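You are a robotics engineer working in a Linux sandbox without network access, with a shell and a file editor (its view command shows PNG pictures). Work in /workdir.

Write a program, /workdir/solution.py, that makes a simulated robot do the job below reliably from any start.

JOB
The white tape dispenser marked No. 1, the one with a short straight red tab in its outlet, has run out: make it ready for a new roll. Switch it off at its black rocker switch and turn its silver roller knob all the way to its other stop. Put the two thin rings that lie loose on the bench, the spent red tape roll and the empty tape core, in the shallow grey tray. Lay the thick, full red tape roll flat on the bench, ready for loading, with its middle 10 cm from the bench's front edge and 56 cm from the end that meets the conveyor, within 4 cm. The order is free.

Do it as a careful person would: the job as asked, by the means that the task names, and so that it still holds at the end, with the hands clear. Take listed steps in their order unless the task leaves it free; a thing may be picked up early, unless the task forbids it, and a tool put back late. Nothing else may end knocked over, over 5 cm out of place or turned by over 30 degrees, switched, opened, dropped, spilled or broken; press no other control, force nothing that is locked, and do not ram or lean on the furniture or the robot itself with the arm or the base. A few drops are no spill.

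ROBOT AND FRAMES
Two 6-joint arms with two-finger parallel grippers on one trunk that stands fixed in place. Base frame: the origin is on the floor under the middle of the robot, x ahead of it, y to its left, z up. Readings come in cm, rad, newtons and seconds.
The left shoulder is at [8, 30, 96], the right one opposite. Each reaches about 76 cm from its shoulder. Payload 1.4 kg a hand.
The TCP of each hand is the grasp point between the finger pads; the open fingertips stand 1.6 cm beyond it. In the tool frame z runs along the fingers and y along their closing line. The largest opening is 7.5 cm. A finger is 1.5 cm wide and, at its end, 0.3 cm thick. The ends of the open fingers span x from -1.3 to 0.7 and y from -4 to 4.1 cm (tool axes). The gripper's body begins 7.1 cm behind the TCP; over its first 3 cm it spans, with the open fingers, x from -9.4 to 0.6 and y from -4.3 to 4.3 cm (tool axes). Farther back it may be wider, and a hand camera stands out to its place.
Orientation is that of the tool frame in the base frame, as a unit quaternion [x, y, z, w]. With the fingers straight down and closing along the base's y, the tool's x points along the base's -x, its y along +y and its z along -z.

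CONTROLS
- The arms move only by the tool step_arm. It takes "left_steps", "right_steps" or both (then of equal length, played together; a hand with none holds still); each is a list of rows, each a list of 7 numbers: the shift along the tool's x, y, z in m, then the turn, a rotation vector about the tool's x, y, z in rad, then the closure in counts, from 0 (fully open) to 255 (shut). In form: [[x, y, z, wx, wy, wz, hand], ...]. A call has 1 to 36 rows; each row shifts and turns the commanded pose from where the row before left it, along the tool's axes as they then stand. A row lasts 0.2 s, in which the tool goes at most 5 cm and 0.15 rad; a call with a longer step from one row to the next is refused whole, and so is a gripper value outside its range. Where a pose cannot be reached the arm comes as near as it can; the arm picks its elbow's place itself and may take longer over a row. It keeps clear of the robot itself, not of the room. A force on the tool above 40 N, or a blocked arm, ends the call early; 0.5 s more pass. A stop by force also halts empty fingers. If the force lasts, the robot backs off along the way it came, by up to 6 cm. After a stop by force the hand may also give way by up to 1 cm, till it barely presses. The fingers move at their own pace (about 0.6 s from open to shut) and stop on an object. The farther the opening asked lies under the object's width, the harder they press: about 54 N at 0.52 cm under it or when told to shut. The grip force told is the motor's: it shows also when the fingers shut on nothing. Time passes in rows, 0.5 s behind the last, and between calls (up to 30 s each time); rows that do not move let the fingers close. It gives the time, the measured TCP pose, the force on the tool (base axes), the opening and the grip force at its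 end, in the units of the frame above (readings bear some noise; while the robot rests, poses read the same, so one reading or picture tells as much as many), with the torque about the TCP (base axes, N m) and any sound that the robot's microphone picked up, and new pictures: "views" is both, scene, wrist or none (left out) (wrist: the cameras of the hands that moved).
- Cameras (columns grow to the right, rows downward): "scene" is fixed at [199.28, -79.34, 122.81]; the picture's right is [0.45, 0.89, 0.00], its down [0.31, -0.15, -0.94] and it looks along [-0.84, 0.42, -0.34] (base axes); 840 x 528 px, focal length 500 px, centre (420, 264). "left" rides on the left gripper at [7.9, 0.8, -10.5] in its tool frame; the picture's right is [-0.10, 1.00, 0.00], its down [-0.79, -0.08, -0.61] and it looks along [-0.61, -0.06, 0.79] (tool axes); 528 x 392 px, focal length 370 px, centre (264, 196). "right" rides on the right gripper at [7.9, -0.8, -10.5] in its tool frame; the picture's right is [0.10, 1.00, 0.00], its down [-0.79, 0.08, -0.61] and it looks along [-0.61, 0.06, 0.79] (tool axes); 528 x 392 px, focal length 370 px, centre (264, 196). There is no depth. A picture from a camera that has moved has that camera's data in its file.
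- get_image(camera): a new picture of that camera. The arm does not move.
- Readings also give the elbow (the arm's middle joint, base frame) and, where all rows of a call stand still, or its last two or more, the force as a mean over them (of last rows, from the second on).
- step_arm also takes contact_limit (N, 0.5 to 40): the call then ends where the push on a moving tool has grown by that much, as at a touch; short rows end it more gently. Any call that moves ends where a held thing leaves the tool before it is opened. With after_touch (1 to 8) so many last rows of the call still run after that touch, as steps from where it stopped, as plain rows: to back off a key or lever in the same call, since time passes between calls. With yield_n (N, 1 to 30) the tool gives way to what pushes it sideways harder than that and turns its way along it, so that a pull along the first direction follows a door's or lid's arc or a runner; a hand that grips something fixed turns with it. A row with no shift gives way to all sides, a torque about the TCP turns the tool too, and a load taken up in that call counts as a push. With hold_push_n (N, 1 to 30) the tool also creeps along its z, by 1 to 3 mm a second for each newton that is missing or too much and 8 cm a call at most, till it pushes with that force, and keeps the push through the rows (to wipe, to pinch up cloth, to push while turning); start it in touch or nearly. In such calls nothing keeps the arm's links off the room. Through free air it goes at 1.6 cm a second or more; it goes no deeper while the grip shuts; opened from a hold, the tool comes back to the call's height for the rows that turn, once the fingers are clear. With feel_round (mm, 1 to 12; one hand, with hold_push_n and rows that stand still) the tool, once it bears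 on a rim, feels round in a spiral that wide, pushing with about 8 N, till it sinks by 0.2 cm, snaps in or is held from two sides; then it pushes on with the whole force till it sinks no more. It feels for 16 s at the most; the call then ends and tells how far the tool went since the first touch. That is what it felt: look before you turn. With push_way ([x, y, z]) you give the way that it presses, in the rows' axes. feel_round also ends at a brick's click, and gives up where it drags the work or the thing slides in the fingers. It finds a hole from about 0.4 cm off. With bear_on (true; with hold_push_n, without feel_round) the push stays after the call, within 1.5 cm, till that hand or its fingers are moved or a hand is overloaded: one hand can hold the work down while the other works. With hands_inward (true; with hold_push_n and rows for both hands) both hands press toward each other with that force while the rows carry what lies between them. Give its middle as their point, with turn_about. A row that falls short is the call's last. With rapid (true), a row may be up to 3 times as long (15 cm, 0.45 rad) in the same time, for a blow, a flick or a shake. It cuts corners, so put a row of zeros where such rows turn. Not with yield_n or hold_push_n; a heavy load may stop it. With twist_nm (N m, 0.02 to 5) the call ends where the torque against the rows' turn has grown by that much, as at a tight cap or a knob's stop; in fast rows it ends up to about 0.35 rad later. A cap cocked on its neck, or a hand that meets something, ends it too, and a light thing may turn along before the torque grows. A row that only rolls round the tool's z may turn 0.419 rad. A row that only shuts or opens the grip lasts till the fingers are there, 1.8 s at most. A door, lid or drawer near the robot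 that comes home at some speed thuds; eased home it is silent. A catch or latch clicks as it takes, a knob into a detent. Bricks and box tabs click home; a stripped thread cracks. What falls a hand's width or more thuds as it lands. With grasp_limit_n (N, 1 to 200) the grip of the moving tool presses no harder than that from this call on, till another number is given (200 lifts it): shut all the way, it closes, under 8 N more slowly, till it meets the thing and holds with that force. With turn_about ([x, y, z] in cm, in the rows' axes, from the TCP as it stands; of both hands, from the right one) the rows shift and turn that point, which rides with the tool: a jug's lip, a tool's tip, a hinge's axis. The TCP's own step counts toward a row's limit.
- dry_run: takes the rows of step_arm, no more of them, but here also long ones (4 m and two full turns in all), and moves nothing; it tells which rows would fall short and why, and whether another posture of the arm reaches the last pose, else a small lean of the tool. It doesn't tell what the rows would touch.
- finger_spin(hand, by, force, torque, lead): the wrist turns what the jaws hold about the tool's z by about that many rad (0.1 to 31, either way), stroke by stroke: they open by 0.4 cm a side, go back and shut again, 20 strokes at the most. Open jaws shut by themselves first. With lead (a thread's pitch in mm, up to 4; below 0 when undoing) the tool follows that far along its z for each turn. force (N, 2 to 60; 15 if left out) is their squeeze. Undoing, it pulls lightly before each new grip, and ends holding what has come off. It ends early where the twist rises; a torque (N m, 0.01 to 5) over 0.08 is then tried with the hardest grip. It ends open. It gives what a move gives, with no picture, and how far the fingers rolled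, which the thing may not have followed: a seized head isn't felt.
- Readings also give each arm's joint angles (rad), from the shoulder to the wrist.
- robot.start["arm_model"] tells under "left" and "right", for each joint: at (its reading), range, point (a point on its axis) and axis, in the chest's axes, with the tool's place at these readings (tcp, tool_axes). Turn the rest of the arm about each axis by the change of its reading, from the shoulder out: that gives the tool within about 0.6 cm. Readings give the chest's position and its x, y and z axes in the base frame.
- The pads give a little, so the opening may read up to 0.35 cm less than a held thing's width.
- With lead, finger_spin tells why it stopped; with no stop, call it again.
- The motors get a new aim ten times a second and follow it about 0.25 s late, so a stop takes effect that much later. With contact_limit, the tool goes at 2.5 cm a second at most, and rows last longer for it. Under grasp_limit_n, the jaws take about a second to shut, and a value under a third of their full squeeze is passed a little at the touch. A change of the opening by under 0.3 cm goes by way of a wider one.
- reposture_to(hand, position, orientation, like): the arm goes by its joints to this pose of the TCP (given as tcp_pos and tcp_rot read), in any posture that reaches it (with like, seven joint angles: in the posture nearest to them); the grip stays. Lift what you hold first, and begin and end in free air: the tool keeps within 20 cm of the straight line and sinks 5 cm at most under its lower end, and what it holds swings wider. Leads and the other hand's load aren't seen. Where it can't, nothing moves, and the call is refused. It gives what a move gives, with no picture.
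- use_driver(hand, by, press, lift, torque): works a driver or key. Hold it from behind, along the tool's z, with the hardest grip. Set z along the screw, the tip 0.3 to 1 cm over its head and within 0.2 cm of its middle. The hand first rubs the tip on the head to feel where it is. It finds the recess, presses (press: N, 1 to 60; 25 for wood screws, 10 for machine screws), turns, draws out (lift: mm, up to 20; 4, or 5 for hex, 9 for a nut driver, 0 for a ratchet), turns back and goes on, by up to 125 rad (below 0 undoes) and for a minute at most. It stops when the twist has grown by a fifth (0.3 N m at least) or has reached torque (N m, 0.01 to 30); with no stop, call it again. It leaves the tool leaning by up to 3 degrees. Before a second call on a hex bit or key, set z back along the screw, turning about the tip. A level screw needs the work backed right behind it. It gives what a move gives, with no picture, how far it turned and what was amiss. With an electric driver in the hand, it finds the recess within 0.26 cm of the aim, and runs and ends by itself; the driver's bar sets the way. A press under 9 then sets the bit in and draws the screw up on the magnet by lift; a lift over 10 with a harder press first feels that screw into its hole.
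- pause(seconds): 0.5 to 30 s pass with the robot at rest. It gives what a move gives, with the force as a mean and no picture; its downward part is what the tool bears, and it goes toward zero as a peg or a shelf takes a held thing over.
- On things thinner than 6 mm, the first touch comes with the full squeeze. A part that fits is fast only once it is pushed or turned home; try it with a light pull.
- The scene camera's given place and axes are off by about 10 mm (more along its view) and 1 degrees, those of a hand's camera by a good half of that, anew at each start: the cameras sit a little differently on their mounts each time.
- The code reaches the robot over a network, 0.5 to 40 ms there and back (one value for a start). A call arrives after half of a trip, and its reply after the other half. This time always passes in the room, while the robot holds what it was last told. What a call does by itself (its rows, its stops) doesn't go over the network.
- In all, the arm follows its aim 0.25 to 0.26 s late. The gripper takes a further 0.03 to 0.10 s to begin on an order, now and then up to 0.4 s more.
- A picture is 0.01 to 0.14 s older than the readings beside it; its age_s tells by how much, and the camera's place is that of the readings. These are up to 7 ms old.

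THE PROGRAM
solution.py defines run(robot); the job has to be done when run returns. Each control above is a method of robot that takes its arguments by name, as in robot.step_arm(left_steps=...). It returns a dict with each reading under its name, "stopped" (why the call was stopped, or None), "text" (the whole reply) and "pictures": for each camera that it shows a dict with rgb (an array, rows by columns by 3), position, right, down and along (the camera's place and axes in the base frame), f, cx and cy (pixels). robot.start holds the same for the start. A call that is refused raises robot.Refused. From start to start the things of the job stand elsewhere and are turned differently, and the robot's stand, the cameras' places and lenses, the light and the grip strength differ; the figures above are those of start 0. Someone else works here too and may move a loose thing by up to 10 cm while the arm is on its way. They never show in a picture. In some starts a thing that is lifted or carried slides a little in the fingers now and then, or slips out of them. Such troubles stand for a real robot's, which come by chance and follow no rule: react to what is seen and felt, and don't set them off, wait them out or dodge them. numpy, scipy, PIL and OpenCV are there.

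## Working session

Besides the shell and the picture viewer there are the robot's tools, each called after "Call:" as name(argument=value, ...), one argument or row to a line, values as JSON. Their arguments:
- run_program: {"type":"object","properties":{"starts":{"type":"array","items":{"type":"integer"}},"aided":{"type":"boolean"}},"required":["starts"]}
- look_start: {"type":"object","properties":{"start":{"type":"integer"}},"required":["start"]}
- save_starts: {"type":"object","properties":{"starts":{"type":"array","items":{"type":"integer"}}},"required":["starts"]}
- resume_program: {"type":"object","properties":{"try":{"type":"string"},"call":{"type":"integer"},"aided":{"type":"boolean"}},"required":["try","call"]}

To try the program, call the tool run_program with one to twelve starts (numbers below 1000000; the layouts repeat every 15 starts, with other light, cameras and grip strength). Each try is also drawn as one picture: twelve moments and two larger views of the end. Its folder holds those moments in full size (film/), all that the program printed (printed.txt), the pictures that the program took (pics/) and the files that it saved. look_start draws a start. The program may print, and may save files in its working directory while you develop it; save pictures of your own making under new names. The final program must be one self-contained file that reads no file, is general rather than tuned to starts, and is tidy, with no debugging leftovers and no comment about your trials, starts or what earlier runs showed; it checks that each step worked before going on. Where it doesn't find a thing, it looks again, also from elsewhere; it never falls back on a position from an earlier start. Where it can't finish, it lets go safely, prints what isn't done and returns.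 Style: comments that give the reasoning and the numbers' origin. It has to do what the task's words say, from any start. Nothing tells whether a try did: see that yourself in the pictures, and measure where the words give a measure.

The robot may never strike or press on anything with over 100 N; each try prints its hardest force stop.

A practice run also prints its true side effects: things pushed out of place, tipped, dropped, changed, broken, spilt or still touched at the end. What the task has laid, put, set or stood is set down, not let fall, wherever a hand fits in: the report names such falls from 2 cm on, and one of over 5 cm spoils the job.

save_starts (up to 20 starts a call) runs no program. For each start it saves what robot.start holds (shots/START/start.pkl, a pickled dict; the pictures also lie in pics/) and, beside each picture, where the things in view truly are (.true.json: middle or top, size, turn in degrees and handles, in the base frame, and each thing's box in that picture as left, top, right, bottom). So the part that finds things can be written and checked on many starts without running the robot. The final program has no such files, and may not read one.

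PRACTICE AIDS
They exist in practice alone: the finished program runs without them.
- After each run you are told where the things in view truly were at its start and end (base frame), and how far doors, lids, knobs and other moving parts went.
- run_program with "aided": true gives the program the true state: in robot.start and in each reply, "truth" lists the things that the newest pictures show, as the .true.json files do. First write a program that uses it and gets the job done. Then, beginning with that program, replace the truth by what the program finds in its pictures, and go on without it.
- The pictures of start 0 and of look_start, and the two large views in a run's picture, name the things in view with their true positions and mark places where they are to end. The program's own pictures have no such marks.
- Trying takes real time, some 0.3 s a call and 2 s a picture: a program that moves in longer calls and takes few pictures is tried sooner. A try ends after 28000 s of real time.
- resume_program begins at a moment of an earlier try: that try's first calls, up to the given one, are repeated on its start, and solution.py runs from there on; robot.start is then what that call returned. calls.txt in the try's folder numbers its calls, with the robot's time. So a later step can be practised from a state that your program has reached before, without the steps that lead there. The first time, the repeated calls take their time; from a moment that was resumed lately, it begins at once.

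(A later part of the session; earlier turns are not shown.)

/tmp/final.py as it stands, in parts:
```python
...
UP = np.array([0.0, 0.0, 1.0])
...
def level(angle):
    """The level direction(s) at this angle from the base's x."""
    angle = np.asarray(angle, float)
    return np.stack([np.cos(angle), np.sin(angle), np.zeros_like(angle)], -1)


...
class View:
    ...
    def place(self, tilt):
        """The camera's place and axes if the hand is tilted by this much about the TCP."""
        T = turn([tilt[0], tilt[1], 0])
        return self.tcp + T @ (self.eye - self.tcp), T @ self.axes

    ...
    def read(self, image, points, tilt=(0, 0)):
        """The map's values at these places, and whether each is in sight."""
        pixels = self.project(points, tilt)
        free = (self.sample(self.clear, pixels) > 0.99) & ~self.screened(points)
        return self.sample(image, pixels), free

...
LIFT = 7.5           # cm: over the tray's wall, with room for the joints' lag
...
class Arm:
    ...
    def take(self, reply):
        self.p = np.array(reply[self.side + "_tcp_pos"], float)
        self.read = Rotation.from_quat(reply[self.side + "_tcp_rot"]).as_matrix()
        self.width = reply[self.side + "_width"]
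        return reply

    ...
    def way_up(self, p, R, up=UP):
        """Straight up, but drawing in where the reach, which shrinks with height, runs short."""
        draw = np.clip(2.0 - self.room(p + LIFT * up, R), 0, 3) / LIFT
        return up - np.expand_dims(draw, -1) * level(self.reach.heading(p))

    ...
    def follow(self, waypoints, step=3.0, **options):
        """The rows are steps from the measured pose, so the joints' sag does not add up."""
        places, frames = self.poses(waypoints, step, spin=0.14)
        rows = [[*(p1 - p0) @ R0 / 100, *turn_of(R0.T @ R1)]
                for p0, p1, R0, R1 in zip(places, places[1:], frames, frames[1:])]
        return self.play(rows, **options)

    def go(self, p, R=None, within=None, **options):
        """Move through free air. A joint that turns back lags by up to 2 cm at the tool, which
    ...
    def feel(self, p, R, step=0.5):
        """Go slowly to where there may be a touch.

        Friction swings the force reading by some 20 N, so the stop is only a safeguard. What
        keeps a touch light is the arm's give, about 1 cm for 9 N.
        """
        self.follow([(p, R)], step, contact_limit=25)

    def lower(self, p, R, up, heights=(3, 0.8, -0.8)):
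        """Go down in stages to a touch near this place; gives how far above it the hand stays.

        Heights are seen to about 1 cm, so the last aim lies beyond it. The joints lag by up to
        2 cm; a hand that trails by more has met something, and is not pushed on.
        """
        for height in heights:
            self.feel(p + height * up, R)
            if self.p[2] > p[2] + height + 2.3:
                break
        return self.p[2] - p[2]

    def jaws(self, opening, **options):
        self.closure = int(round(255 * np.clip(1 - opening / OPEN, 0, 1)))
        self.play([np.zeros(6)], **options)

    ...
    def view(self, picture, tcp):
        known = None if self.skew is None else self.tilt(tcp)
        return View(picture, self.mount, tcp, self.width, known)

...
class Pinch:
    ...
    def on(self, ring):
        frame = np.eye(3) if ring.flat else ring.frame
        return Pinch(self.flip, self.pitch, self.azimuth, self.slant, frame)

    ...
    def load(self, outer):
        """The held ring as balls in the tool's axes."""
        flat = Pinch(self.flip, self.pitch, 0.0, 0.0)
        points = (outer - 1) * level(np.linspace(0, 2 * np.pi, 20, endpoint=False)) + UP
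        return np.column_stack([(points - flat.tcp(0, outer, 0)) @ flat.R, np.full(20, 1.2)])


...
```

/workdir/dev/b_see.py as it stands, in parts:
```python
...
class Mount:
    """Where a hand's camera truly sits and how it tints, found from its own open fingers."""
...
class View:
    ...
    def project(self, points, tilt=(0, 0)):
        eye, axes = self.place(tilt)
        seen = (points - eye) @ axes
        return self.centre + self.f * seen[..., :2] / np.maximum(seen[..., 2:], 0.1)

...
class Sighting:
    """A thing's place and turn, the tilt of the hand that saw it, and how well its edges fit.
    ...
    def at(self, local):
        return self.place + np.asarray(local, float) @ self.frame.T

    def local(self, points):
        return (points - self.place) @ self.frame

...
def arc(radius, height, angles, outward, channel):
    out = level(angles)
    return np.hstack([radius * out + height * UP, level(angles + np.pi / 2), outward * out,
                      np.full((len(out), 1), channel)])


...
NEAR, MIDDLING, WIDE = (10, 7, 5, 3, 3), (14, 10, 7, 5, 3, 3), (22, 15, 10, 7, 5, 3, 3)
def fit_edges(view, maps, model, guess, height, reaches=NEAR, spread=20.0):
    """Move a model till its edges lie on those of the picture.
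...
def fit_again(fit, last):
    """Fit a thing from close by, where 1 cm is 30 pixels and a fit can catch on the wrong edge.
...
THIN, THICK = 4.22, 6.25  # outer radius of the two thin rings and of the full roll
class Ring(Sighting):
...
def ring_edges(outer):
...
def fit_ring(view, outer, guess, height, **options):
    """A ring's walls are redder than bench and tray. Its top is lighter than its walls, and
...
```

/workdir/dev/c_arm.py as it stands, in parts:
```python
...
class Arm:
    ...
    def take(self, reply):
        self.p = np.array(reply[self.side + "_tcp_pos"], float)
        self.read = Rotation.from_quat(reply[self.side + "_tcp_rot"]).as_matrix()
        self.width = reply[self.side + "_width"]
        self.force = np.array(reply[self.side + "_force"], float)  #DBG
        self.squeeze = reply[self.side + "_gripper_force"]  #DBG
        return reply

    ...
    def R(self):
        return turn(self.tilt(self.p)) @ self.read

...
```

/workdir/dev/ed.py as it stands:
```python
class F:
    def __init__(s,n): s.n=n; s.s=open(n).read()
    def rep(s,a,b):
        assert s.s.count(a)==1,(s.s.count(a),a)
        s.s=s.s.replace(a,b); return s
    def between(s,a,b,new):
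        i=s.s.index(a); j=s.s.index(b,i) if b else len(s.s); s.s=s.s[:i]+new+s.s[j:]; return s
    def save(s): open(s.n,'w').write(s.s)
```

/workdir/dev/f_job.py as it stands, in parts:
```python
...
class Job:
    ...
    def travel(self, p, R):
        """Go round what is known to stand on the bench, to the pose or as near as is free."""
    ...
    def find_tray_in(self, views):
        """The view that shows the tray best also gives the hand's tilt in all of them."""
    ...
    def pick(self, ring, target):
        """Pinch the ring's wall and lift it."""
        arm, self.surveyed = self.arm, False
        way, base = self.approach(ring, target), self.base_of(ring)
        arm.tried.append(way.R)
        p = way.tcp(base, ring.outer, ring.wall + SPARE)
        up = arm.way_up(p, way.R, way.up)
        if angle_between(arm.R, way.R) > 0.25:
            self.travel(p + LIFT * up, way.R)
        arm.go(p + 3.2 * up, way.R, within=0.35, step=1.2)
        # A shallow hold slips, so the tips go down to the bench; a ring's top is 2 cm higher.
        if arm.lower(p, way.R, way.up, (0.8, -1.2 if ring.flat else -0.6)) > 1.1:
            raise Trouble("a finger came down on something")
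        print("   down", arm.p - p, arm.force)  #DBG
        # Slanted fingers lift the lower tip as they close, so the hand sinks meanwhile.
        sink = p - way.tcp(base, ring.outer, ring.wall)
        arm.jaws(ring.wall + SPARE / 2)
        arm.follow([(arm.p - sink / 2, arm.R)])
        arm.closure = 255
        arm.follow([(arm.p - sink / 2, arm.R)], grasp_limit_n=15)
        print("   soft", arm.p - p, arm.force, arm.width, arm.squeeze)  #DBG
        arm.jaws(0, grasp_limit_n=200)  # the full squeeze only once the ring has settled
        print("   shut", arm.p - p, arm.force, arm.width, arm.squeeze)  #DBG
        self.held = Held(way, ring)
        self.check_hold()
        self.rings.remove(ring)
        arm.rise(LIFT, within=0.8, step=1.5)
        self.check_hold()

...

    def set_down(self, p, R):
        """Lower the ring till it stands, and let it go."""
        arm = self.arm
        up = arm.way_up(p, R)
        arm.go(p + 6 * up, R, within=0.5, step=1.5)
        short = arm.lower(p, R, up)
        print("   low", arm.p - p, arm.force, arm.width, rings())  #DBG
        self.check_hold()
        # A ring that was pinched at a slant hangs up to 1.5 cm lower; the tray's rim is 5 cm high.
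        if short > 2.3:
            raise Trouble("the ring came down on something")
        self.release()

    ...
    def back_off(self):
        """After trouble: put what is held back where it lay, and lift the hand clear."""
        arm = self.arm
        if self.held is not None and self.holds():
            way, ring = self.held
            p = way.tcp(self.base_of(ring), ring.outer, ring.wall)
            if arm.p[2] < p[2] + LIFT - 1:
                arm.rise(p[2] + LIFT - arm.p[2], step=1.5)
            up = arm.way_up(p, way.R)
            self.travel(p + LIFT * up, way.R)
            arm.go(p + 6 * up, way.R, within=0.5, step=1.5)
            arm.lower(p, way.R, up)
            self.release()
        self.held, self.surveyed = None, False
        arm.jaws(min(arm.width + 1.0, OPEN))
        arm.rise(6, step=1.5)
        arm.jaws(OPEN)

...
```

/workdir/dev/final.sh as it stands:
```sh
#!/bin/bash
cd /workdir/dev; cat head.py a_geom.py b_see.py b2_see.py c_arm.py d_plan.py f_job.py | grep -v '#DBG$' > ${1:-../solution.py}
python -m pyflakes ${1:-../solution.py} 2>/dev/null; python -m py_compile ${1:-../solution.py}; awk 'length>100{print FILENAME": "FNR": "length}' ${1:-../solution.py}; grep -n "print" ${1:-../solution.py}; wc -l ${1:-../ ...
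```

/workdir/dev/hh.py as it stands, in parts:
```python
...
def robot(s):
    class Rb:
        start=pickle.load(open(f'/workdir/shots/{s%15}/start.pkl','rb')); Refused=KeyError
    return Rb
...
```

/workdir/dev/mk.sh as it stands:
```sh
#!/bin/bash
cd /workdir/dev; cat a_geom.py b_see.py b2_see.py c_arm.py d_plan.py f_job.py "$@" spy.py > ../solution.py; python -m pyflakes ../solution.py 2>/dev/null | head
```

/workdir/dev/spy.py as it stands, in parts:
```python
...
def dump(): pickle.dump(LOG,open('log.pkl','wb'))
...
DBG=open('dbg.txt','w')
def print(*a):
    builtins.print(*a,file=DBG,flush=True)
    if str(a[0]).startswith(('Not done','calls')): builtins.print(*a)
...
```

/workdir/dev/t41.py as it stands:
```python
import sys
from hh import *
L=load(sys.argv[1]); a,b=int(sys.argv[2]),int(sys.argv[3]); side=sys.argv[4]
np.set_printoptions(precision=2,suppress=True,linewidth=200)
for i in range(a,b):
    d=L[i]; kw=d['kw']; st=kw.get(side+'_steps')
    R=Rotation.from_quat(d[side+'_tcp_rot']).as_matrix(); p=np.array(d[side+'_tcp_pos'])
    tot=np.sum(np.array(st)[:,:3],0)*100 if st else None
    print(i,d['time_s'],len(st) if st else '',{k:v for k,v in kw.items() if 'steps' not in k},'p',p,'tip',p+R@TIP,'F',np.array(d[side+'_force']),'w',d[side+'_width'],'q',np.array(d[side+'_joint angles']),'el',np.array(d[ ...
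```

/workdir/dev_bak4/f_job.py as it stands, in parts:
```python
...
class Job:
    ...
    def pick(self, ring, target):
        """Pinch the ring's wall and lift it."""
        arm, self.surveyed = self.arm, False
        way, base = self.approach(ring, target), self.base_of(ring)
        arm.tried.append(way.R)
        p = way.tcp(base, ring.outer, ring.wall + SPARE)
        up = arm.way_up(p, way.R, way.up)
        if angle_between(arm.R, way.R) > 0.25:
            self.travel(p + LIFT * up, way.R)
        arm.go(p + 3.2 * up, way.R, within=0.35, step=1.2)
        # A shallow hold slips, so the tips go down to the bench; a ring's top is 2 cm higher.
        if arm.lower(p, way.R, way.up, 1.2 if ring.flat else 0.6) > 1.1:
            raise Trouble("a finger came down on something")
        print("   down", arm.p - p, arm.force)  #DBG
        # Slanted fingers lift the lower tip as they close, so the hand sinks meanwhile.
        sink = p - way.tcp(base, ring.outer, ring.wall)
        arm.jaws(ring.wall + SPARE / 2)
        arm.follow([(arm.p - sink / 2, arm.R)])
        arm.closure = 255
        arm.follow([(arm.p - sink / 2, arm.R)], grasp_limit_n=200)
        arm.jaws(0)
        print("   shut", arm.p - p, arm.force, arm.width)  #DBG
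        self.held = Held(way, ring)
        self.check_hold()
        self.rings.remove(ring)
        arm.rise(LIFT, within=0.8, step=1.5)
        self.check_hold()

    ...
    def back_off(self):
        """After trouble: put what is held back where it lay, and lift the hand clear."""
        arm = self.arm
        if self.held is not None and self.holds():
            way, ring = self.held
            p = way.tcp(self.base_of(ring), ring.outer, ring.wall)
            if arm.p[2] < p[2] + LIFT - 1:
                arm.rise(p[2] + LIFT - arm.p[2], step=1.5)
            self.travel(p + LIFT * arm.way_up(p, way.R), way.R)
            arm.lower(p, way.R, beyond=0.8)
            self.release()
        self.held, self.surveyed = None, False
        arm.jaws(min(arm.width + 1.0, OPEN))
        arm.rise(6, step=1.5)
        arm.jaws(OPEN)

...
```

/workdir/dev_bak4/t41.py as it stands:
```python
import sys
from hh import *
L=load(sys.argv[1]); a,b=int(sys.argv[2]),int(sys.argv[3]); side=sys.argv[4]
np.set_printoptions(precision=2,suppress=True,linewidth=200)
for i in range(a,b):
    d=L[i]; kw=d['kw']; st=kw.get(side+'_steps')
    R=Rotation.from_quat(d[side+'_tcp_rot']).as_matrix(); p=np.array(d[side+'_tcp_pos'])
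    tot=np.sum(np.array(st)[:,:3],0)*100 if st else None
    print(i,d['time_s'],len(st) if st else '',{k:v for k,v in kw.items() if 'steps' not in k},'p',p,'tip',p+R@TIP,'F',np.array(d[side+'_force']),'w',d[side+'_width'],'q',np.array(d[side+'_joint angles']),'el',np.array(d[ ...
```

```bash
cd /workdir/dev; cat > /tmp/e.py <<'E'
from ed import F
F('c_arm.py').between('''    def lower(self''','''    def jaws(''','''    def lower(self, p, R, stages):
        """Go down by these offsets from a place, to a touch; gives how far above it the hand stays.

        Heights are seen to about 1 cm, so the last aim lies beyond the place. The joints lag by
        up to 2 cm; a hand that trails by more has met something, and is not pushed on.
        """
        for aim in p + np.array(stages):
            self.feel(aim, R)
            if self.p[2] > aim[2] + 2.3:
                break
        return self.p[2] - p[2]

''').rep('''        self.squeeze = reply[self.side + "_gripper_force"]  #DBG
''','''        self.squeeze = reply[self.side + "_gripper_force"]  #DBG
''').save()
F('f_job.py').rep('''        if arm.lower(p, way.R, way.up, (0.8, -1.2 if ring.flat else -0.6)) > 1.1:
''','''        if arm.lower(p, way.R, np.outer([0.8, -1.2 if ring.flat else -0.6], way.up)) > 1.1:
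''').rep('''        arm.follow([(arm.p - sink / 2, arm.R)], grasp_limit_n=15)
        print("   soft", arm.p - p, arm.force, arm.width, arm.squeeze)  #DBG
        arm.jaws(0, grasp_limit_n=200)  # the full squeeze only once the ring has settled
''','''        arm.follow([(arm.p - sink / 2, arm.R)], grasp_limit_n=200)
        arm.jaws(0)
''').between('''    def set_down(self''','''        print("   low"''','''    def come_down(self, p, R):
        """Lower a held ring till it stands; gives how far above its place the hand stays."""
        up = self.arm.way_up(p, R)
        self.arm.go(p + 6 * up, R, within=0.5, step=1.5)
        return self.arm.lower(p, R, [3 * up, 0.8 * UP, -0.8 * UP])

    def set_down(self, p, R):
        short = self.come_down(p, R)
        arm = self.arm  #DBG
''').rep('''            up = arm.way_up(p, way.R)
            self.travel(p + LIFT * up, way.R)
            arm.go(p + 6 * up, way.R, within=0.5, step=1.5)
            arm.lower(p, way.R, up)
''','''            self.travel(p + LIFT * arm.way_up(p, way.R), way.R)
            self.come_down(p, way.R)
''').save()
E
PYTHONPATH=. python /tmp/e.py; ./final.sh /tmp/final.py; ./mk.sh; grep -n -A24 "def come_down" /tmp/final.py; grep -n -A18 "def back_off" /tmp/final.py
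cat > chk.py <<'E'
# summary of a run from dbg logs
import sys,glob,re
for r in sorted(glob.glob(f'/workdir/runs/{sys.argv[1]}*')):
    print(r.split('/')[-1], open(r+'/printed.txt').read().strip()[-200:])
E
```

```text
1750:            print(f"Not done: {name} ({trouble}).")
1750 /tmp/final.py
1619:    def come_down(self, p, R):
1620-        """Lower a held ring till it stands; gives how far above its place the hand stays."""
1621-        up = self.arm.way_up(p, R)
1622-        self.arm.go(p + 6 * up, R, within=0.5, step=1.5)
1623-        return self.arm.lower(p, R, [3 * up, 0.8 * UP, -0.8 * UP])
1624-
1625-    def set_down(self, p, R):
1626-        short = self.come_down(p, R)
1627-        self.check_hold()
1628-        # A ring that was pinched at a slant hangs up to 1.5 cm lower; the tray's rim is 5 cm high.
1629-        if short > 2.3:
1630-            raise Trouble("the ring came down on something")
1631-        self.release()
1632-
1633-    def release(self):
1634-        """Open bit by bit, so that a ring held at a slant tips flat between the fingers."""
1635-        for _ in range(4):
1636-            self.arm.jaws(self.arm.width + PLAY / 4)
1637-        self.held = None
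1638-        self.arm.rise(5, step=1.0)
1639-        self.arm.rise(5)
1640-
1641-    def shift(self, ring, target):
1642-        self.pick(ring, target)
1643-        self.set_down(*self.carry(target))
1704:    def back_off(self):
1705-        """After trouble: put what is held back where it lay, and lift the hand clear."""
1706-        arm = self.arm
1707-        if self.held is not None and self.holds():
1708-            way, ring = self.held
1709-            p = way.tcp(self.base_of(ring), ring.outer, ring.wall)
1710-            if arm.p[2] < p[2] + LIFT - 1:
1711-                arm.rise(p[2] + LIFT - arm.p[2], step=1.5)
1712-            self.travel(p + LIFT * arm.way_up(p, way.R), way.R)
1713-            self.come_down(p, way.R)
1714-            self.release()
1715-        self.held, self.surveyed = None, False
1716-        arm.jaws(min(arm.width + 1.0, OPEN))
1717-        arm.rise(6, step=1.5)
1718-        arm.jaws(OPEN)
1719-
1720-    def attempt(self, step, tries):
1721-        """Run a step, from a new look after each trouble; gives the last trouble, or None."""
1722-        for _ in range(tries):
```

```bash
cd /workdir/dev; sed -n '/== lay_roll/,$p' ../runs/026_start122/dbg.txt | cut -c1-200; python t41.py 026_start122 158 168 left | cut -c1-200; python view.py 026_start122 '15[5-9].*,17[1-9].*' 3 0.8
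```

```text
== lay_roll
   pinch left 0.2 2.6 [f-1 p40 a280 s0]
   ring [53.43 39.6  80.13] [] 0.88 0.8 tip [47.15 32.98 90.13] [f-1 p40 a280 s0] #155 
   pinch left 0.2 2.6 [f-1 p40 a280 s0]
   ring [53.87 39.91 79.54] [] 0.71 0.9 tip [49.42 34.01 86.08] [f-1 p40 a280 s0] #157 
   down [ 0.25 -0.1  -0.31] [-7.6 -0.1  9.1]
   soft [ 0.55  0.04 -0.22] [-2.7 -0.4  7.2] 2.62 9.9
   shut [ 0.56  0.01 -0.22] [-3.6 -0.1  4.5] 2.56 52.5
   stop: stopped in row 5 (left hand): the held thing left the tool; the commanded pose is now the measured one [54.51 34.81 84.54] [-0.6  0.2 -0.7]
TROUBLE the left arm was stopped on its way #165 
== lay_roll
   survey 3 flat [64.98 12.46 78.88]1.00/0.86 [59.58 12.59 79.86]1.00/1.00 [71.68 15.35 79.21]1.00/0.62 [52.72 38.6  80.06]0.84/0.91 -0.00 #175 
   pinch left 0.3 2.7 [f-1 p40 a230 s0]
   ring [51.58 39.95 79.15] [] 0.87 0.63 tip [43.77 39.78 90.19] [f-1 p40 a230 s0] #178 
   pinch left 0.3 2.7 [f-1 p40 a230 s0]
   ring [52.1  39.57 79.15] [] 0.62 0.91 tip [44.87 39.11 85.72] [f-1 p40 a230 s0] #180 
   down [ 0.17  0.11 -0.27] [-2.7  1.   9.1]
   soft [ 0.48  0.28 -0.26] [-4.   1.6  7.3] 2.6 11.0
   shut [ 0.47  0.27 -0.25] [-2.8  1.6  7.8] 2.53 52.1
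   place [58.87 -4.92 79.15] 2.5 [f-1 p40 a220 s0]
   low [ 0.46 -0.24  0.5 ] [-5.6  3.   3.7] 2.46 #196 
   survey 3 flat [64.97 12.56 78.58]1.00/0.81 [59.83 12.59 79.59]1.00/1.00 [71.66 15.42 78.94]1.00/0.64 [58.38 -5.42 79.57]0.80/0.99 -0.00 #209 
   goal [58.87 -3.92 79.15] [58.38 -5.42 79.57]
== clear_rings
== park
calls 211 time 330.8 real 360 cpu 54
158 248.1 6 {} p [54.15 34.89 84.32] tip [54.88 35.02 82.94] F [-4.8 -1.7  1.3] w 5.19 q [-0.08  0.48  0.    1.96 -0.08  1.65  0.1 ] el [ 20.18  31.13 119.31] 
159 249.6 5 {'contact_limit': 25} p [54.67 34.94 82.5 ] tip [55.41 35.06 81.12] F [ 0.  -0.6  2.3] w 5.19 q [-0.09  0.54  0.    1.97 -0.15  1.64  0.1 ] el [ 21.48  31.34 118.7 ] 
160 251.3 6 {'contact_limit': 25} p [54.38 34.75 80.76] tip [55.13 34.87 79.39] F [-7.6 -0.1  9.1] w 5.19 q [-0.08  0.57  0.    2.   -0.22  1.64  0.09] el [ 22.54  31.16 118.24] 
161 252.2 1 {} p [54.42 34.75 80.79] tip [55.17 34.87 79.42] F [-3.5 -0.3  7.5] w 3.88 q [-0.08  0.57  0.    2.   -0.23  1.64  0.09] el [ 22.54  31.16 118.24] 
162 252.9 1 {} p [54.42 34.75 80.79] tip [55.17 34.87 79.42] F [-5.5  0.   8. ] w 3.88 q [-0.08  0.57  0.    2.   -0.23  1.64  0.09] el [ 22.54  31.16 118.24] 
163 254.6 1 {'grasp_limit_n': 15} p [54.68 34.89 80.85] tip [55.45 35.01 79.49] F [-2.7 -0.4  7.2] w 2.62 q [-0.09  0.58  0.    2.   -0.25  1.64  0.09] el [ 22.46  31.38 117.98] 
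164 255.8 1 {'grasp_limit_n': 200} p [54.69 34.86 80.85] tip [55.46 34.98 79.49] F [-3.6 -0.1  4.5] w 2.56 q [-0.09  0.58  0.    2.   -0.25  1.64  0.09] el [ 22.46  31.38 117.98] 
165 258.3 5 {} p [53.94 34.71 85.99] tip [54.63 34.82 84.59] F [-0.6  0.2 -0.7] w 0.01 q [-0.09  0.45  0.    1.91  0.03  1.63  0.09] el [ 19.33  30.95 119.96] stopped in row 5 (left hand): the held th
166 259.2 1 {} p [53.95 34.71 86.  ] tip [54.64 34.82 84.6 ] F [-0.5  0.9  0.4] w 1.0 q [-0.09  0.45  0.    1.91  0.03  1.63  0.09] el [ 19.33  30.95 119.96] 
167 260.5 4 {} p [53.82 34.73 91.22] tip [54.49 34.84 89.81] F [ 0.6  0.3 -1.8] w 1.0 q [-0.09  0.37  0.    1.79  0.24  1.63  0.09] el [ 17.38  31.   120.44] 
```

```bash
cd /workdir/dev; python - <<'E'
import glob,re
out=[]
for r in sorted(glob.glob('/workdir/runs/02[056]*')):
    step=''
    for l in open(r+'/dbg.txt'):
        if l.startswith('=='): step=l[3:].strip()
        m=re.match(r'   ring \[.*?\] \[.*?\] ([\d.]+) ([\d.]+) .*#(\d+)',l)
        if m: out.append((float(m[1]),float(m[2]),step,r[-12:],m[3]))
out.sort()
for o in out[:14]: print(o)
print(len(out))
print(sorted(out,key=lambda o:o[1])[:5])
out=[]
for r in sorted(glob.glob('/workdir/runs/02[056]*')):
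    for l in open(r+'/dbg.txt'):
        m=re.match(r'   disp \[.*?\] ([\d.]+) ([\d.]+) ',l)
        if m: out.append((float(m[1]),float(m[2]),r[-12:]))
print(sorted(out)[:8],len(out))
out=[]
for r in sorted(glob.glob('/workdir/runs/02[056]*')):
    for l in open(r+'/dbg.txt'):
        if l.startswith('   survey'):
            v=re.findall(r'(\d\.\d\d)/(\d\.\d\d)',l)
            out.append((min(float(a) for a,b in v),l.split()[1:3],len(v),r[-12:],v))
for o in sorted(out)[:8]: print(o)
print(len(out), [o for o in out if o[2]<4 or o[1]!=['3','flat']])
E
```

```text
(0.24, 0.94, 'clear_rings', '026_start111', '85')
(0.62, 0.91, 'lay_roll', '026_start122', '180')
(0.67, 0.87, 'lay_roll', '026_start118', '151')
(0.67, 0.91, 'lay_roll', '/025_start70', '240')
(0.69, 0.93, 'lay_roll', '/020_start66', '157')
(0.71, 0.76, 'clear_rings', '025_start109', '119')
(0.71, 0.9, 'lay_roll', '026_start122', '157')
(0.73, 0.89, 'lay_roll', '/026_start70', '191')
(0.75, 0.94, 'clear_rings', '026_start122', '85')
(0.76, 0.86, 'lay_roll', '/020_start68', '156')
(0.77, 0.84, 'lay_roll', '/020_start66', '155')
(0.77, 0.86, 'lay_roll', '/025_start70', '262')
(0.77, 0.89, 'lay_roll', '/020_start67', '161')
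(0.77, 0.91, 'lay_roll', '026_start113', '157')
178
[(1.0, 0.42, '<lambda>', '/025_start70', '119'), (0.97, 0.44, 'clear_rings', '026_start110', '119'), (1.0, 0.51, 'clear_rings', '/020_start67', '123'), (0.91, 0.52, 'clear_rings', '/020_start68', '117'), (0.99, 0.54, 'clear_rings', '026_start108', '117')]
[(0.84, 0.52, '/020_start68'), (0.85, 0.5, '/020_start66'), (0.85, 0.57, '/020_start62'), (0.85, 0.64, '026_start114'), (0.86, 0.47, '/020_start69'), (0.86, 0.51, '026_start122'), (0.86, 0.53, '026_start111'), (0.86, 0.54, '025_start179')] 409
(0.75, ['3', 'flat'], 4, '025_start109', [('1.00', '0.83'), ('0.99', '0.97'), ('0.92', '1.00'), ('0.75', '0.73')])
(0.75, ['3', 'flat'], 4, '025_start109', [('1.00', '0.88'), ('1.00', '0.94'), ('0.92', '1.00'), ('0.75', '0.87')])
(0.76, ['3', 'flat'], 4, '025_start109', [('1.00', '0.85'), ('0.94', '0.86'), ('0.83', '1.00'), ('0.76', '0.95')])
(0.78, ['3', 'lean'], 4, '025_start109', [('1.00', '0.83'), ('0.93', '0.93'), ('0.95', '0.84'), ('0.78', '1.00')])
(0.79, ['3', 'flat'], 4, '026_start122', [('0.92', '0.85'), ('1.00', '1.00'), ('0.91', '1.00'), ('0.79', '0.73')])
(0.8, ['3', 'flat'], 4, '025_start109', [('1.00', '0.89'), ('0.97', '1.00'), ('1.00', '0.93'), ('0.80', '1.00')])
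(0.8, ['3', 'flat'], 4, '026_start122', [('1.00', '0.81'), ('1.00', '1.00'), ('1.00', '0.64'), ('0.80', '0.99')])
(0.8, ['3', 'lean'], 4, '026_start108', [('1.00', '0.75'), ('0.99', '1.00'), ('0.94', '1.00'), ('0.80', '0.95')])
115 [(0.93, ['3', 'flat'], 3, '025_start109', [('1.00', '0.83'), ('0.93', '0.93'), ('0.95', '0.84')]), (0.78, ['3', 'lean'], 4, '025_start109', [('1.00', '0.83'), ('0.93', '0.93'), ('0.95', '0.84'), ('0.78', '1.00')]), (0.94, ['3', 'flat'], 3, '026_start108', [('1.00', '0.75'), ('0.99', '1.00'), ('0.94', '1.00')]), (0.8, ['3', 'lean'], 4, '026_start108', [('1.00', '0.75'), ('0.99', '1.00'), ('0.94', '1.00'), ('0.80', '0.95')])]
```

View /tmp/a.png

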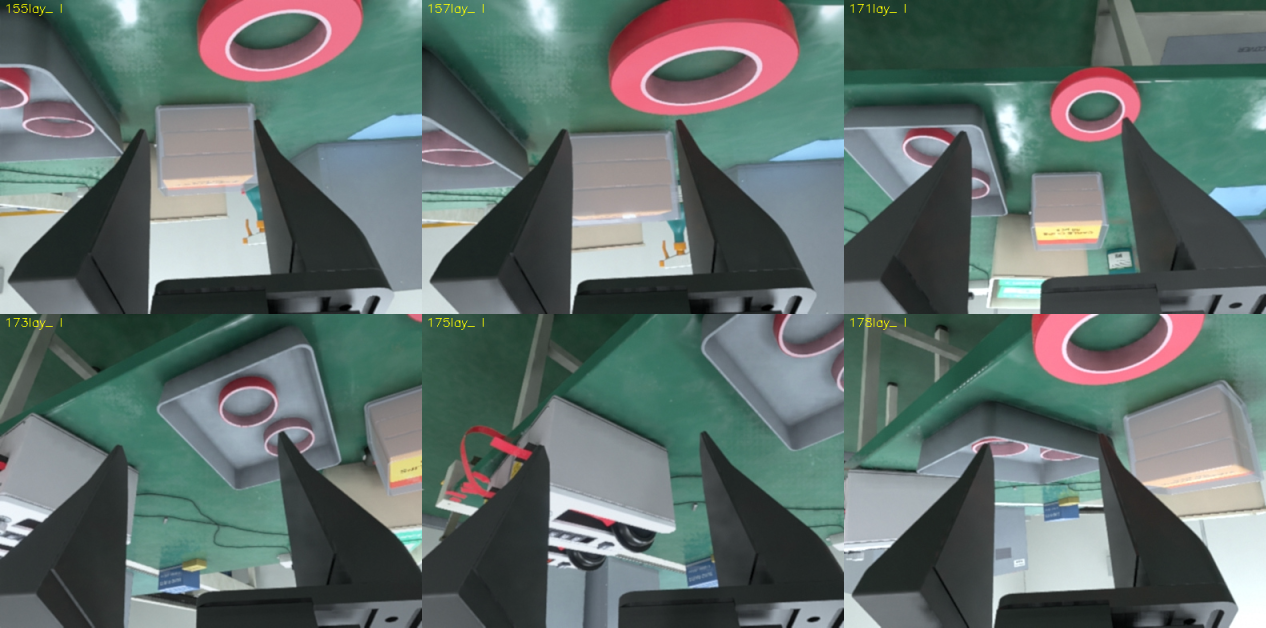

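```bash
cd /workdir/dev; cat h.py; cat > t44.py <<'E'
from hh import *
import sys
def views(run,idx):
    L=load(run); s=int(run.split('start')[1]); J=Job(robot(s)); A=J.arm=J.left
    ds=[d for d in L if 'left' in d['pictures'] and d['call']!='start']
    A.mount=Mount('left',[d['pictures']['left'] for d in ds[:3]])
    def V(d): A.take(d); return A.view(d['pictures']['left'],A.p)
    vs=[V(d) for d in ds[:3]]; J.find_tray_in(vs)
    return J,[V(L[i]) for i in idx]
if __name__=='__main__':
  ims=[]
  for run,idx,place in (('026_start122',[171,157],[(52.7,38.6,79.5),(53.9,39.9,79.5)]),('025_start109',[173,156],[(58.9,26.7,78),(59.6,27.6,77.7)])):
    J,vs=views(run,idx)
    for v,p in zip(vs,place):
        r=fit_again(lambda g: fit_ring(v,THICK,g,(p[2],0.8),reaches=WIDE,spread=2.0),Ring(THICK,[*p,0,0,0]))
        print(run,r.state,r.fit,r.seen)
        e=ring_edges(THICK)(r.local(v.place(r.tilt)[0])); px=v.project(r.at(e[:,:3]),r.tilt)
        c=px.mean(0); h=int(max(np.ptp(px,axis=0))/2+10); k=320/h
        M=np.array([[k,0,320-k*(c[0]-0.5)],[0,k,320-k*(c[1]-0.5)]])
        im=cv2.warpAffine(v.rgb[:,:,::-1].copy(),M,(640,640),flags=cv2.INTER_CUBIC)
        for q,ch in zip(px,e[:,9]): cv2.circle(im,tuple(np.round((q-c)*k+320).astype(int)),2,[(255,255,0),(0,255,255),(255,0,0)][int(ch)],-1)
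        ims.append(im[100:540])
  from view import sheet as sh; sh(ims,2)
E
python t44.py
```

```text
exec(open('/workdir/dev/a_geom.py').read()+open('/workdir/dev/b_see.py').read()+open('/workdir/dev/b2_see.py').read())
from data import *
from view import sheet
import time
def views(L,side,nm=3):
    ds=[d for d in L if side in d.get('pictures',{})]
    m=Mount(side,[d['pictures'][side] for d in ds[:nm]])
    return m,[(d,View(d['pictures'][side],m,d[side+'_tcp_pos'],d[side+'_width'])) for d in ds]
def overlay(v,items,tag):
    im=v.rgb[:,:,::-1].copy()
    im[v.clear==0]//=2
    for s,model in items:
        e=model(s.local(v.place(s.tilt)[0]))
        for u in v.project(s.at(e[:,:3]),s.tilt):
            if np.abs(u).max()<2000: cv2.circle(im,tuple(np.round(u-.5).astype(int).tolist()),1,(255,255,0),-1)
    cv2.putText(im,tag,(5,15),0,.5,(0,255,255),1)
    return im
np.set_printoptions(precision=2,suppress=True,linewidth=150)
026_start122 [52.19 38.95 80.51 -1.37  0.01 -0.04] 0.8666666666666667 0.9146341463414634
026_start122 [53.71 40.06 79.54  0.28  0.01  0.  ] 0.6971830985915493 0.8987341772151899
025_start109 [58.44 27.4  78.15  0.09 -0.   -0.02] 0.7108433734939759 1.0
025_start109 [59.57 27.38 77.71  0.87  0.    0.  ] 0.8333333333333334 0.9113924050632911
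```

View /tmp/a.png

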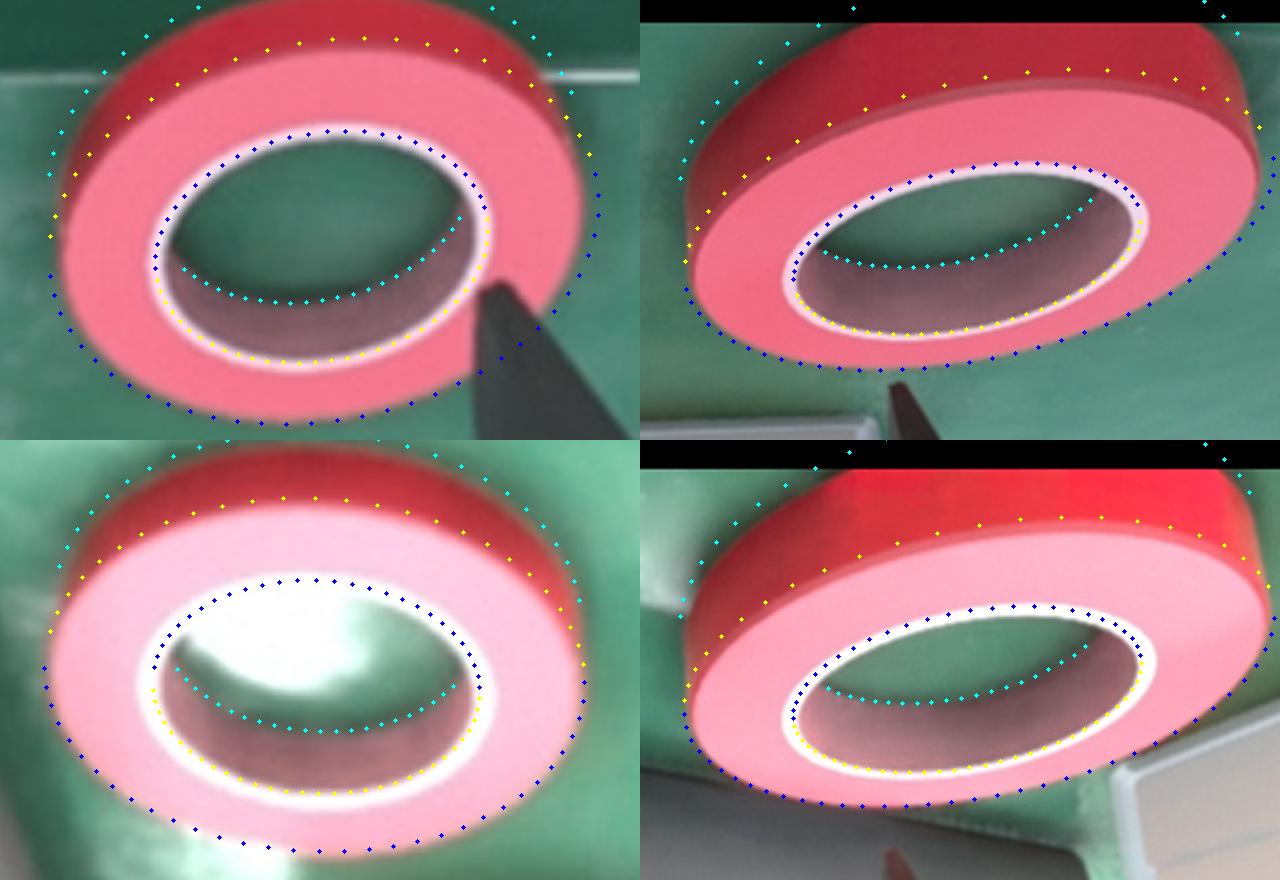

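```bash
cd /workdir/dev; python - <<'E'
import json,glob
seen={}
for s in range(15):
    for f in glob.glob(f'/workdir/shots/{s}/**/*.true.json',recursive=True):
        d=json.load(open(f)); d=d if isinstance(d,list) else d.get('things',d)
        for t in d:
            if t['name'] in('tape roll','spent tape roll','empty tape core'): seen.setdefault(t['name'],set()).add(str(t.get('size')))
print(seen)
E
cat > t45.py <<'E'
from hh import *
import re,glob,io,contextlib
from t44 import views
from multiprocessing import Pool
def cases(run):
    out=[]; step=''
    for l in open(f'/workdir/runs/{run}/dbg.txt'):
        if l.startswith('=='): step=l[3:].strip()
        m=re.match(r'   ring \[(.*?)\] \[\] ([\d.]+) ([\d.]+) .*#(\d+)',l)
        if m and step=='lay_roll': out.append((int(m[4]),[float(x) for x in m[1].split()],'near'))
        if l.startswith('   survey') :
            ps=re.findall(r'\[([-\d. ]+)\]\d',l); n=int(re.search(r'#(\d+)',l)[1])
            if len(ps)==4:
                p=[float(x) for x in ps[3].split()]
                if n>95: out.append((n-4 if p[1]>15 else n,p,'far'))
    L=load(run)
    return [c for c in out if 'left' in L[c[0]]['pictures']]
def model(outer,bore,h,bevel):
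    def m(eye):
        angles = np.linspace(0, 2 * np.pi, 60, endpoint=False)
        facing = level(angles) @ eye
        outside, inside = angles[facing > outer + 1.5], angles[facing < bore - 1.5]
        foot = bore * level(inside)
        through = np.linalg.norm((foot + (eye - foot) * h / eye[2])[:, :2], axis=1)
        return np.vstack([arc(outer, h, angles[facing < outer], -1, 2), arc(bore, h, angles[facing > bore], 1, 2),
                          arc(outer, bevel, outside, -1, 0), arc(bore, 0, inside[through < bore - 0.5], 1, 0),
                          arc(outer, h, outside, -1, 1), arc(bore, h, inside, 1, 1)])
    return m
P=[(6.25,3.8,2,0),(6.15,3.8,2,0),(6.05,3.8,2,0),(5.95,3.8,2,0),(6.15,3.8,1.9,0),(6.05,3.8,1.9,0),(6.15,3.8,2,0.15),(6.05,3.8,2,0.15),(6.05,3.8,1.8,0)]
def job(run):
    cs=cases(run); J,vs=views(run,[c[0] for c in cs]); out=[]
    for v,(i,p,kind) in zip(vs,cs):
        red = np.minimum(v.red, 0.2); maps = [(red, 0.03), (v.light, 0.08), (red + 0.5 * v.red_light, 0.03)]
        row=[]
        for par in P:
            r=fit_again(lambda g: fit_edges(v,maps,model(*par),g,(p[2],0.8),reaches=WIDE,spread=2.0),Sighting([*p,0,0,0]))
            row.append([r.fit,r.seen,*(r.place-p)])
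        out.append((run,kind,np.array(row)))
    return out
if __name__=='__main__':
    runs=[r.split('/')[-1] for r in sorted(glob.glob('/workdir/runs/02[56]*'))]
    with Pool(6) as pool: R=sum(pool.map(job,runs),[])
    pickle.dump(R,open('/tmp/R.pkl','wb'))
    for kind in('near','far'):
        A=np.array([r for _,k,r in R if k==kind and r[:,1].max()>0.5]); print(kind,len(A))
        for j,par in enumerate(P): print(par,'mean %.3f min %.2f'%(A[:,j,0].mean(),A[:,j,0].min()),'d',np.mean(A[:,j,2:]-A[:,0,2:],0))
    for run in runs:
        print(run,np.mean([r[:,0] for n,k,r in R if n==run and k=='near'],0))
E
nproc; OMP_NUM_THREADS=1 OPENBLAS_NUM_THREADS=1 timeout 560 python t45.py
```

```text
{'spent tape roll': {'[8.5, 8.5, 2.0]'}, 'empty tape core': {'[8.4, 8.4, 2.0]'}, 'tape roll': {'[12.5, 12.5, 2.0]'}}
2
near 44
(6.25, 3.8, 2, 0) mean 0.834 min 0.67 d [0. 0. 0.]
(6.15, 3.8, 2, 0) mean 0.811 min 0.65 d [-0.21  0.05  0.05]
(6.05, 3.8, 2, 0) mean 0.727 min 0.38 d [-0.43  0.15  0.18]
(5.95, 3.8, 2, 0) mean 0.631 min 0.43 d [-1.05  0.19  0.39]
(6.15, 3.8, 1.9, 0) mean 0.660 min 0.51 d [-0.93  0.13  0.48]
(6.05, 3.8, 1.9, 0) mean 0.661 min 0.52 d [-0.95  0.14  0.56]
(6.15, 3.8, 2, 0.15) mean 0.805 min 0.64 d [-0.18  0.04 -0.01]
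(6.05, 3.8, 2, 0.15) mean 0.751 min 0.48 d [-0.41  0.08  0.13]
(6.05, 3.8, 1.8, 0) mean 0.541 min 0.46 d [-2.1   0.13  1.02]
far 65
(6.25, 3.8, 2, 0) mean 0.909 min 0.72 d [0. 0. 0.]
(6.15, 3.8, 2, 0) mean 0.854 min 0.64 d [ 0.   -0.03 -0.01]
(6.05, 3.8, 2, 0) mean 0.762 min 0.55 d [-0.06 -0.02 -0.04]
(5.95, 3.8, 2, 0) mean 0.675 min 0.53 d [ 0.06 -0.02 -0.16]
(6.15, 3.8, 1.9, 0) mean 0.802 min 0.60 d [-0.13  0.    0.48]
(6.05, 3.8, 1.9, 0) mean 0.720 min 0.54 d [-0.17  0.01  0.47]
(6.15, 3.8, 2, 0.15) mean 0.830 min 0.60 d [-0.37  0.1   0.35]
(6.05, 3.8, 2, 0.15) mean 0.758 min 0.55 d [-0.44  0.04  0.48]
(6.05, 3.8, 1.8, 0) mean 0.686 min 0.52 d [-0.46  0.11  0.96]
025_start101 [0.85 0.85 0.83 0.69 0.74 0.76 0.87 0.84 0.54]
025_start109 [0.82 0.77 0.68 0.61 0.69 0.69 0.77 0.76 0.55]
025_start127 [0.82 0.87 0.83 0.69 0.58 0.57 0.84 0.83 0.53]
025_start134 [0.88 0.88 0.87 0.65 0.67 0.72 0.85 0.85 0.54]
025_start135 [0.84 0.87 0.64 0.64 0.62 0.6  0.8  0.73 0.49]
025_start145 [0.83 0.81 0.73 0.54 0.61 0.61 0.83 0.75 0.52]
025_start179 [0.9  0.87 0.83 0.69 0.67 0.68 0.88 0.79 0.58]
025_start70 [0.84 0.76 0.59 0.58 0.65 0.61 0.72 0.61 0.53]
026_start101 [0.88 0.87 0.82 0.68 0.75 0.76 0.85 0.84 0.54]
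026_start108 [0.81 0.77 0.66 0.61 0.68 0.66 0.79 0.66 0.59]
026_start110 [0.87 0.79 0.74 0.66 0.71 0.7  0.79 0.73 0.59]
026_start111 [0.85 0.9  0.82 0.71 0.72 0.74 0.86 0.85 0.55]
026_start113 [0.76 0.79 0.72 0.58 0.59 0.6  0.82 0.79 0.53]
026_start114 [0.84 0.85 0.81 0.6  0.61 0.6  0.86 0.81 0.54]
026_start117 [0.83 0.87 0.8  0.72 0.73 0.74 0.89 0.83 0.54]
026_start118 [0.83 0.75 0.67 0.56 0.58 0.61 0.77 0.71 0.51]
026_start122 [0.76 0.73 0.59 0.61 0.61 0.61 0.73 0.68 0.54]
026_start70 [0.82 0.72 0.67 0.58 0.59 0.61 0.71 0.56 0.52]
```

```bash
cd /workdir/dev; python - <<'E'
s=open('t45.py').read()
a=s.index('def model('); b=s.index('def job(')
s=s[:a]+'''def model(core,keep,n):
    outer,bore,h=6.25,3.8,2
    def m(eye):
        angles = np.linspace(0, 2 * np.pi, 60, endpoint=False)
        facing = level(angles) @ eye
        outside, inside = angles[facing > outer + 1.5], angles[facing < bore - 1.5]
        foot = bore * level(inside)
        through = np.linalg.norm((foot + (eye - foot) * h / eye[2])[:, :2], axis=1)
        e=[arc(outer, h, angles[facing < outer], -1, 2), 
                          arc(outer, 0, outside, -1, 0), arc(bore, 0, inside[through < bore - 0.5], 1, 0),
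                          arc(outer, h, outside, -1, 1), arc(bore, h, inside, 1, 1)]
        if keep: e.append(arc(bore, h, angles[facing > bore], 1, 2))
        if core: e.append(arc(core, h, angles[facing > bore] if n else angles, 1, 3))
        return np.vstack(e)
    return m
P=[(0,1,0),(0,0,0),(4.1,0,0),(4.2,0,0),(4.1,0,1),(4.2,0,1),(4.15,0,1)]
'''+s[b:]
s=s.replace("(red + 0.5 * v.red_light, 0.03)]","(red + 0.5 * v.red_light, 0.03),(v.red,0.03)]")
open('t46.py','w').write(s)
E
OMP_NUM_THREADS=1 OPENBLAS_NUM_THREADS=1 timeout 560 python t46.py; cat t40.py
```

```text
near 44
(0, 1, 0) mean 0.834 min 0.67 d [0. 0. 0.]
(0, 0, 0) mean 0.881 min 0.82 d [-0.17  0.03 -0.16]
(4.1, 0, 0) mean 0.808 min 0.62 d [-0.3   0.07  0.17]
(4.2, 0, 0) mean 0.807 min 0.65 d [-0.03  0.06 -0.03]
(4.1, 0, 1) mean 0.878 min 0.77 d [-0. -0. -0.]
(4.2, 0, 1) mean 0.797 min 0.66 d [-0.   -0.    0.01]
(4.15, 0, 1) mean 0.831 min 0.60 d [-0.03  0.    0.03]
far 65
(0, 1, 0) mean 0.908 min 0.72 d [0. 0. 0.]
(0, 0, 0) mean 0.927 min 0.79 d [ 0.3  -0.06 -0.34]
(4.1, 0, 0) mean 0.939 min 0.76 d [-0.13 -0.01 -0.1 ]
(4.2, 0, 0) mean 0.895 min 0.64 d [-0.52  0.03  0.12]
(4.1, 0, 1) mean 0.941 min 0.80 d [ 0.54 -0.1  -0.5 ]
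(4.2, 0, 1) mean 0.919 min 0.69 d [-0.06 -0.02 -0.04]
(4.15, 0, 1) mean 0.931 min 0.84 d [ 0.22 -0.06 -0.24]
025_start101 [0.85 0.9  0.85 0.84 0.92 0.87 0.84]
025_start109 [0.83 0.85 0.68 0.71 0.86 0.77 0.84]
025_start127 [0.82 0.89 0.86 0.84 0.88 0.81 0.82]
025_start134 [0.88 0.88 0.9  0.9  0.92 0.84 0.89]
025_start135 [0.84 0.86 0.85 0.89 0.89 0.77 0.87]
025_start145 [0.83 0.82 0.78 0.78 0.83 0.79 0.76]
025_start179 [0.9  0.91 0.92 0.9  0.93 0.85 0.87]
025_start70 [0.84 0.88 0.8  0.78 0.87 0.79 0.82]
026_start101 [0.87 0.91 0.84 0.84 0.9  0.84 0.85]
026_start108 [0.81 0.9  0.75 0.78 0.85 0.79 0.85]
026_start110 [0.87 0.92 0.84 0.86 0.92 0.89 0.91]
026_start111 [0.84 0.93 0.86 0.81 0.91 0.81 0.85]
026_start113 [0.76 0.88 0.81 0.78 0.82 0.7  0.74]
026_start114 [0.84 0.86 0.87 0.86 0.91 0.75 0.87]
026_start117 [0.84 0.87 0.84 0.84 0.88 0.79 0.86]
026_start118 [0.83 0.87 0.84 0.8  0.83 0.72 0.78]
026_start122 [0.76 0.87 0.71 0.73 0.85 0.78 0.76]
026_start70 [0.82 0.87 0.72 0.75 0.85 0.8  0.83]
from hh import *
import io,contextlib
out=pickle.load(open('/tmp/look.pkl','rb'))
for s,side,ds in out:
    J=Job(robot(s)); A=J.arm=getattr(J,side)
    m=A.mount=Mount(side,[d['pictures'][side] for d in ds])
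    def V(d): A.take(d); return A.view(d['pictures'][side],A.p)
    vs=[V(d) for d in ds]
    with contextlib.redirect_stdout(io.StringIO()):
        if side=='left':
            ok=J.find_tray_in(vs); f=[]
            for v in vs:
                v.tray=J.tray
                for o in (THIN,THICK): f+=find_flat_rings(v,o,AREA,J.floor())
            res=('%.2f/%.2f'%(J.tray.fit,J.tray.seen) if ok else 'NO TRAY'),['%.2f'%r.fit for r in distinct(f,3.5)]
        else: res=['%.2f'%d.fit for d in distinct(sum((find_dispensers(v,AREA,J.top(1.5)) for v in vs),[]),8)]
    print(s,side[0],m.offset,'%.2f'%m.match,str(res).replace("'",""))
```

```bash
cd /workdir/dev; sed -i 's/angles\[facing > bore\] if n else angles, 1, 3))/angles[facing > bore], 1, n))/; s/^P=.*/P=[(0,1,0),(4.1,0,3),(4.1,0,0),(4.05,0,0),(4.13,0,0)]/' t46.py; OMP_NUM_THREADS=1 OPENBLAS_NUM_THREADS=1 timeout 400 python t46.py | head -12; grep -l leaning t*.py; grep -c "lean " ../runs/01[4-7]*/dbg.txt; ls -la /tmp/look.pkl
```

```text
near 44
(0, 1, 0) mean 0.834 min 0.67 d [0. 0. 0.]
(4.1, 0, 3) mean 0.878 min 0.77 d [-0. -0. -0.]
(4.1, 0, 0) mean 0.816 min 0.69 d [ 0.02 -0.01  0.01]
(4.05, 0, 0) mean 0.838 min 0.69 d [ 0.06 -0.01 -0.03]
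(4.13, 0, 0) mean 0.795 min 0.67 d [-0.01  0.    0.02]
far 65
(0, 1, 0) mean 0.908 min 0.72 d [0. 0. 0.]
(4.1, 0, 3) mean 0.941 min 0.80 d [ 0.54 -0.1  -0.5 ]
(4.1, 0, 0) mean 0.858 min 0.67 d [ 0.04 -0.   -0.18]
(4.05, 0, 0) mean 0.869 min 0.69 d [ 0.18 -0.05 -0.25]
(4.13, 0, 0) mean 0.849 min 0.66 d [ 0.02  0.01 -0.17]
t20.py
t22.py
../runs/014_start19/dbg.txt:6
../runs/015_start19/dbg.txt:1
../runs/016_start16/dbg.txt:8
../runs/016_start19/dbg.txt:40
../runs/017_start17/dbg.txt:5
../runs/017_start20/dbg.txt:4
-rw-r--r-- 1 agent agent 85944141 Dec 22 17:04 /tmp/look.pkl
```

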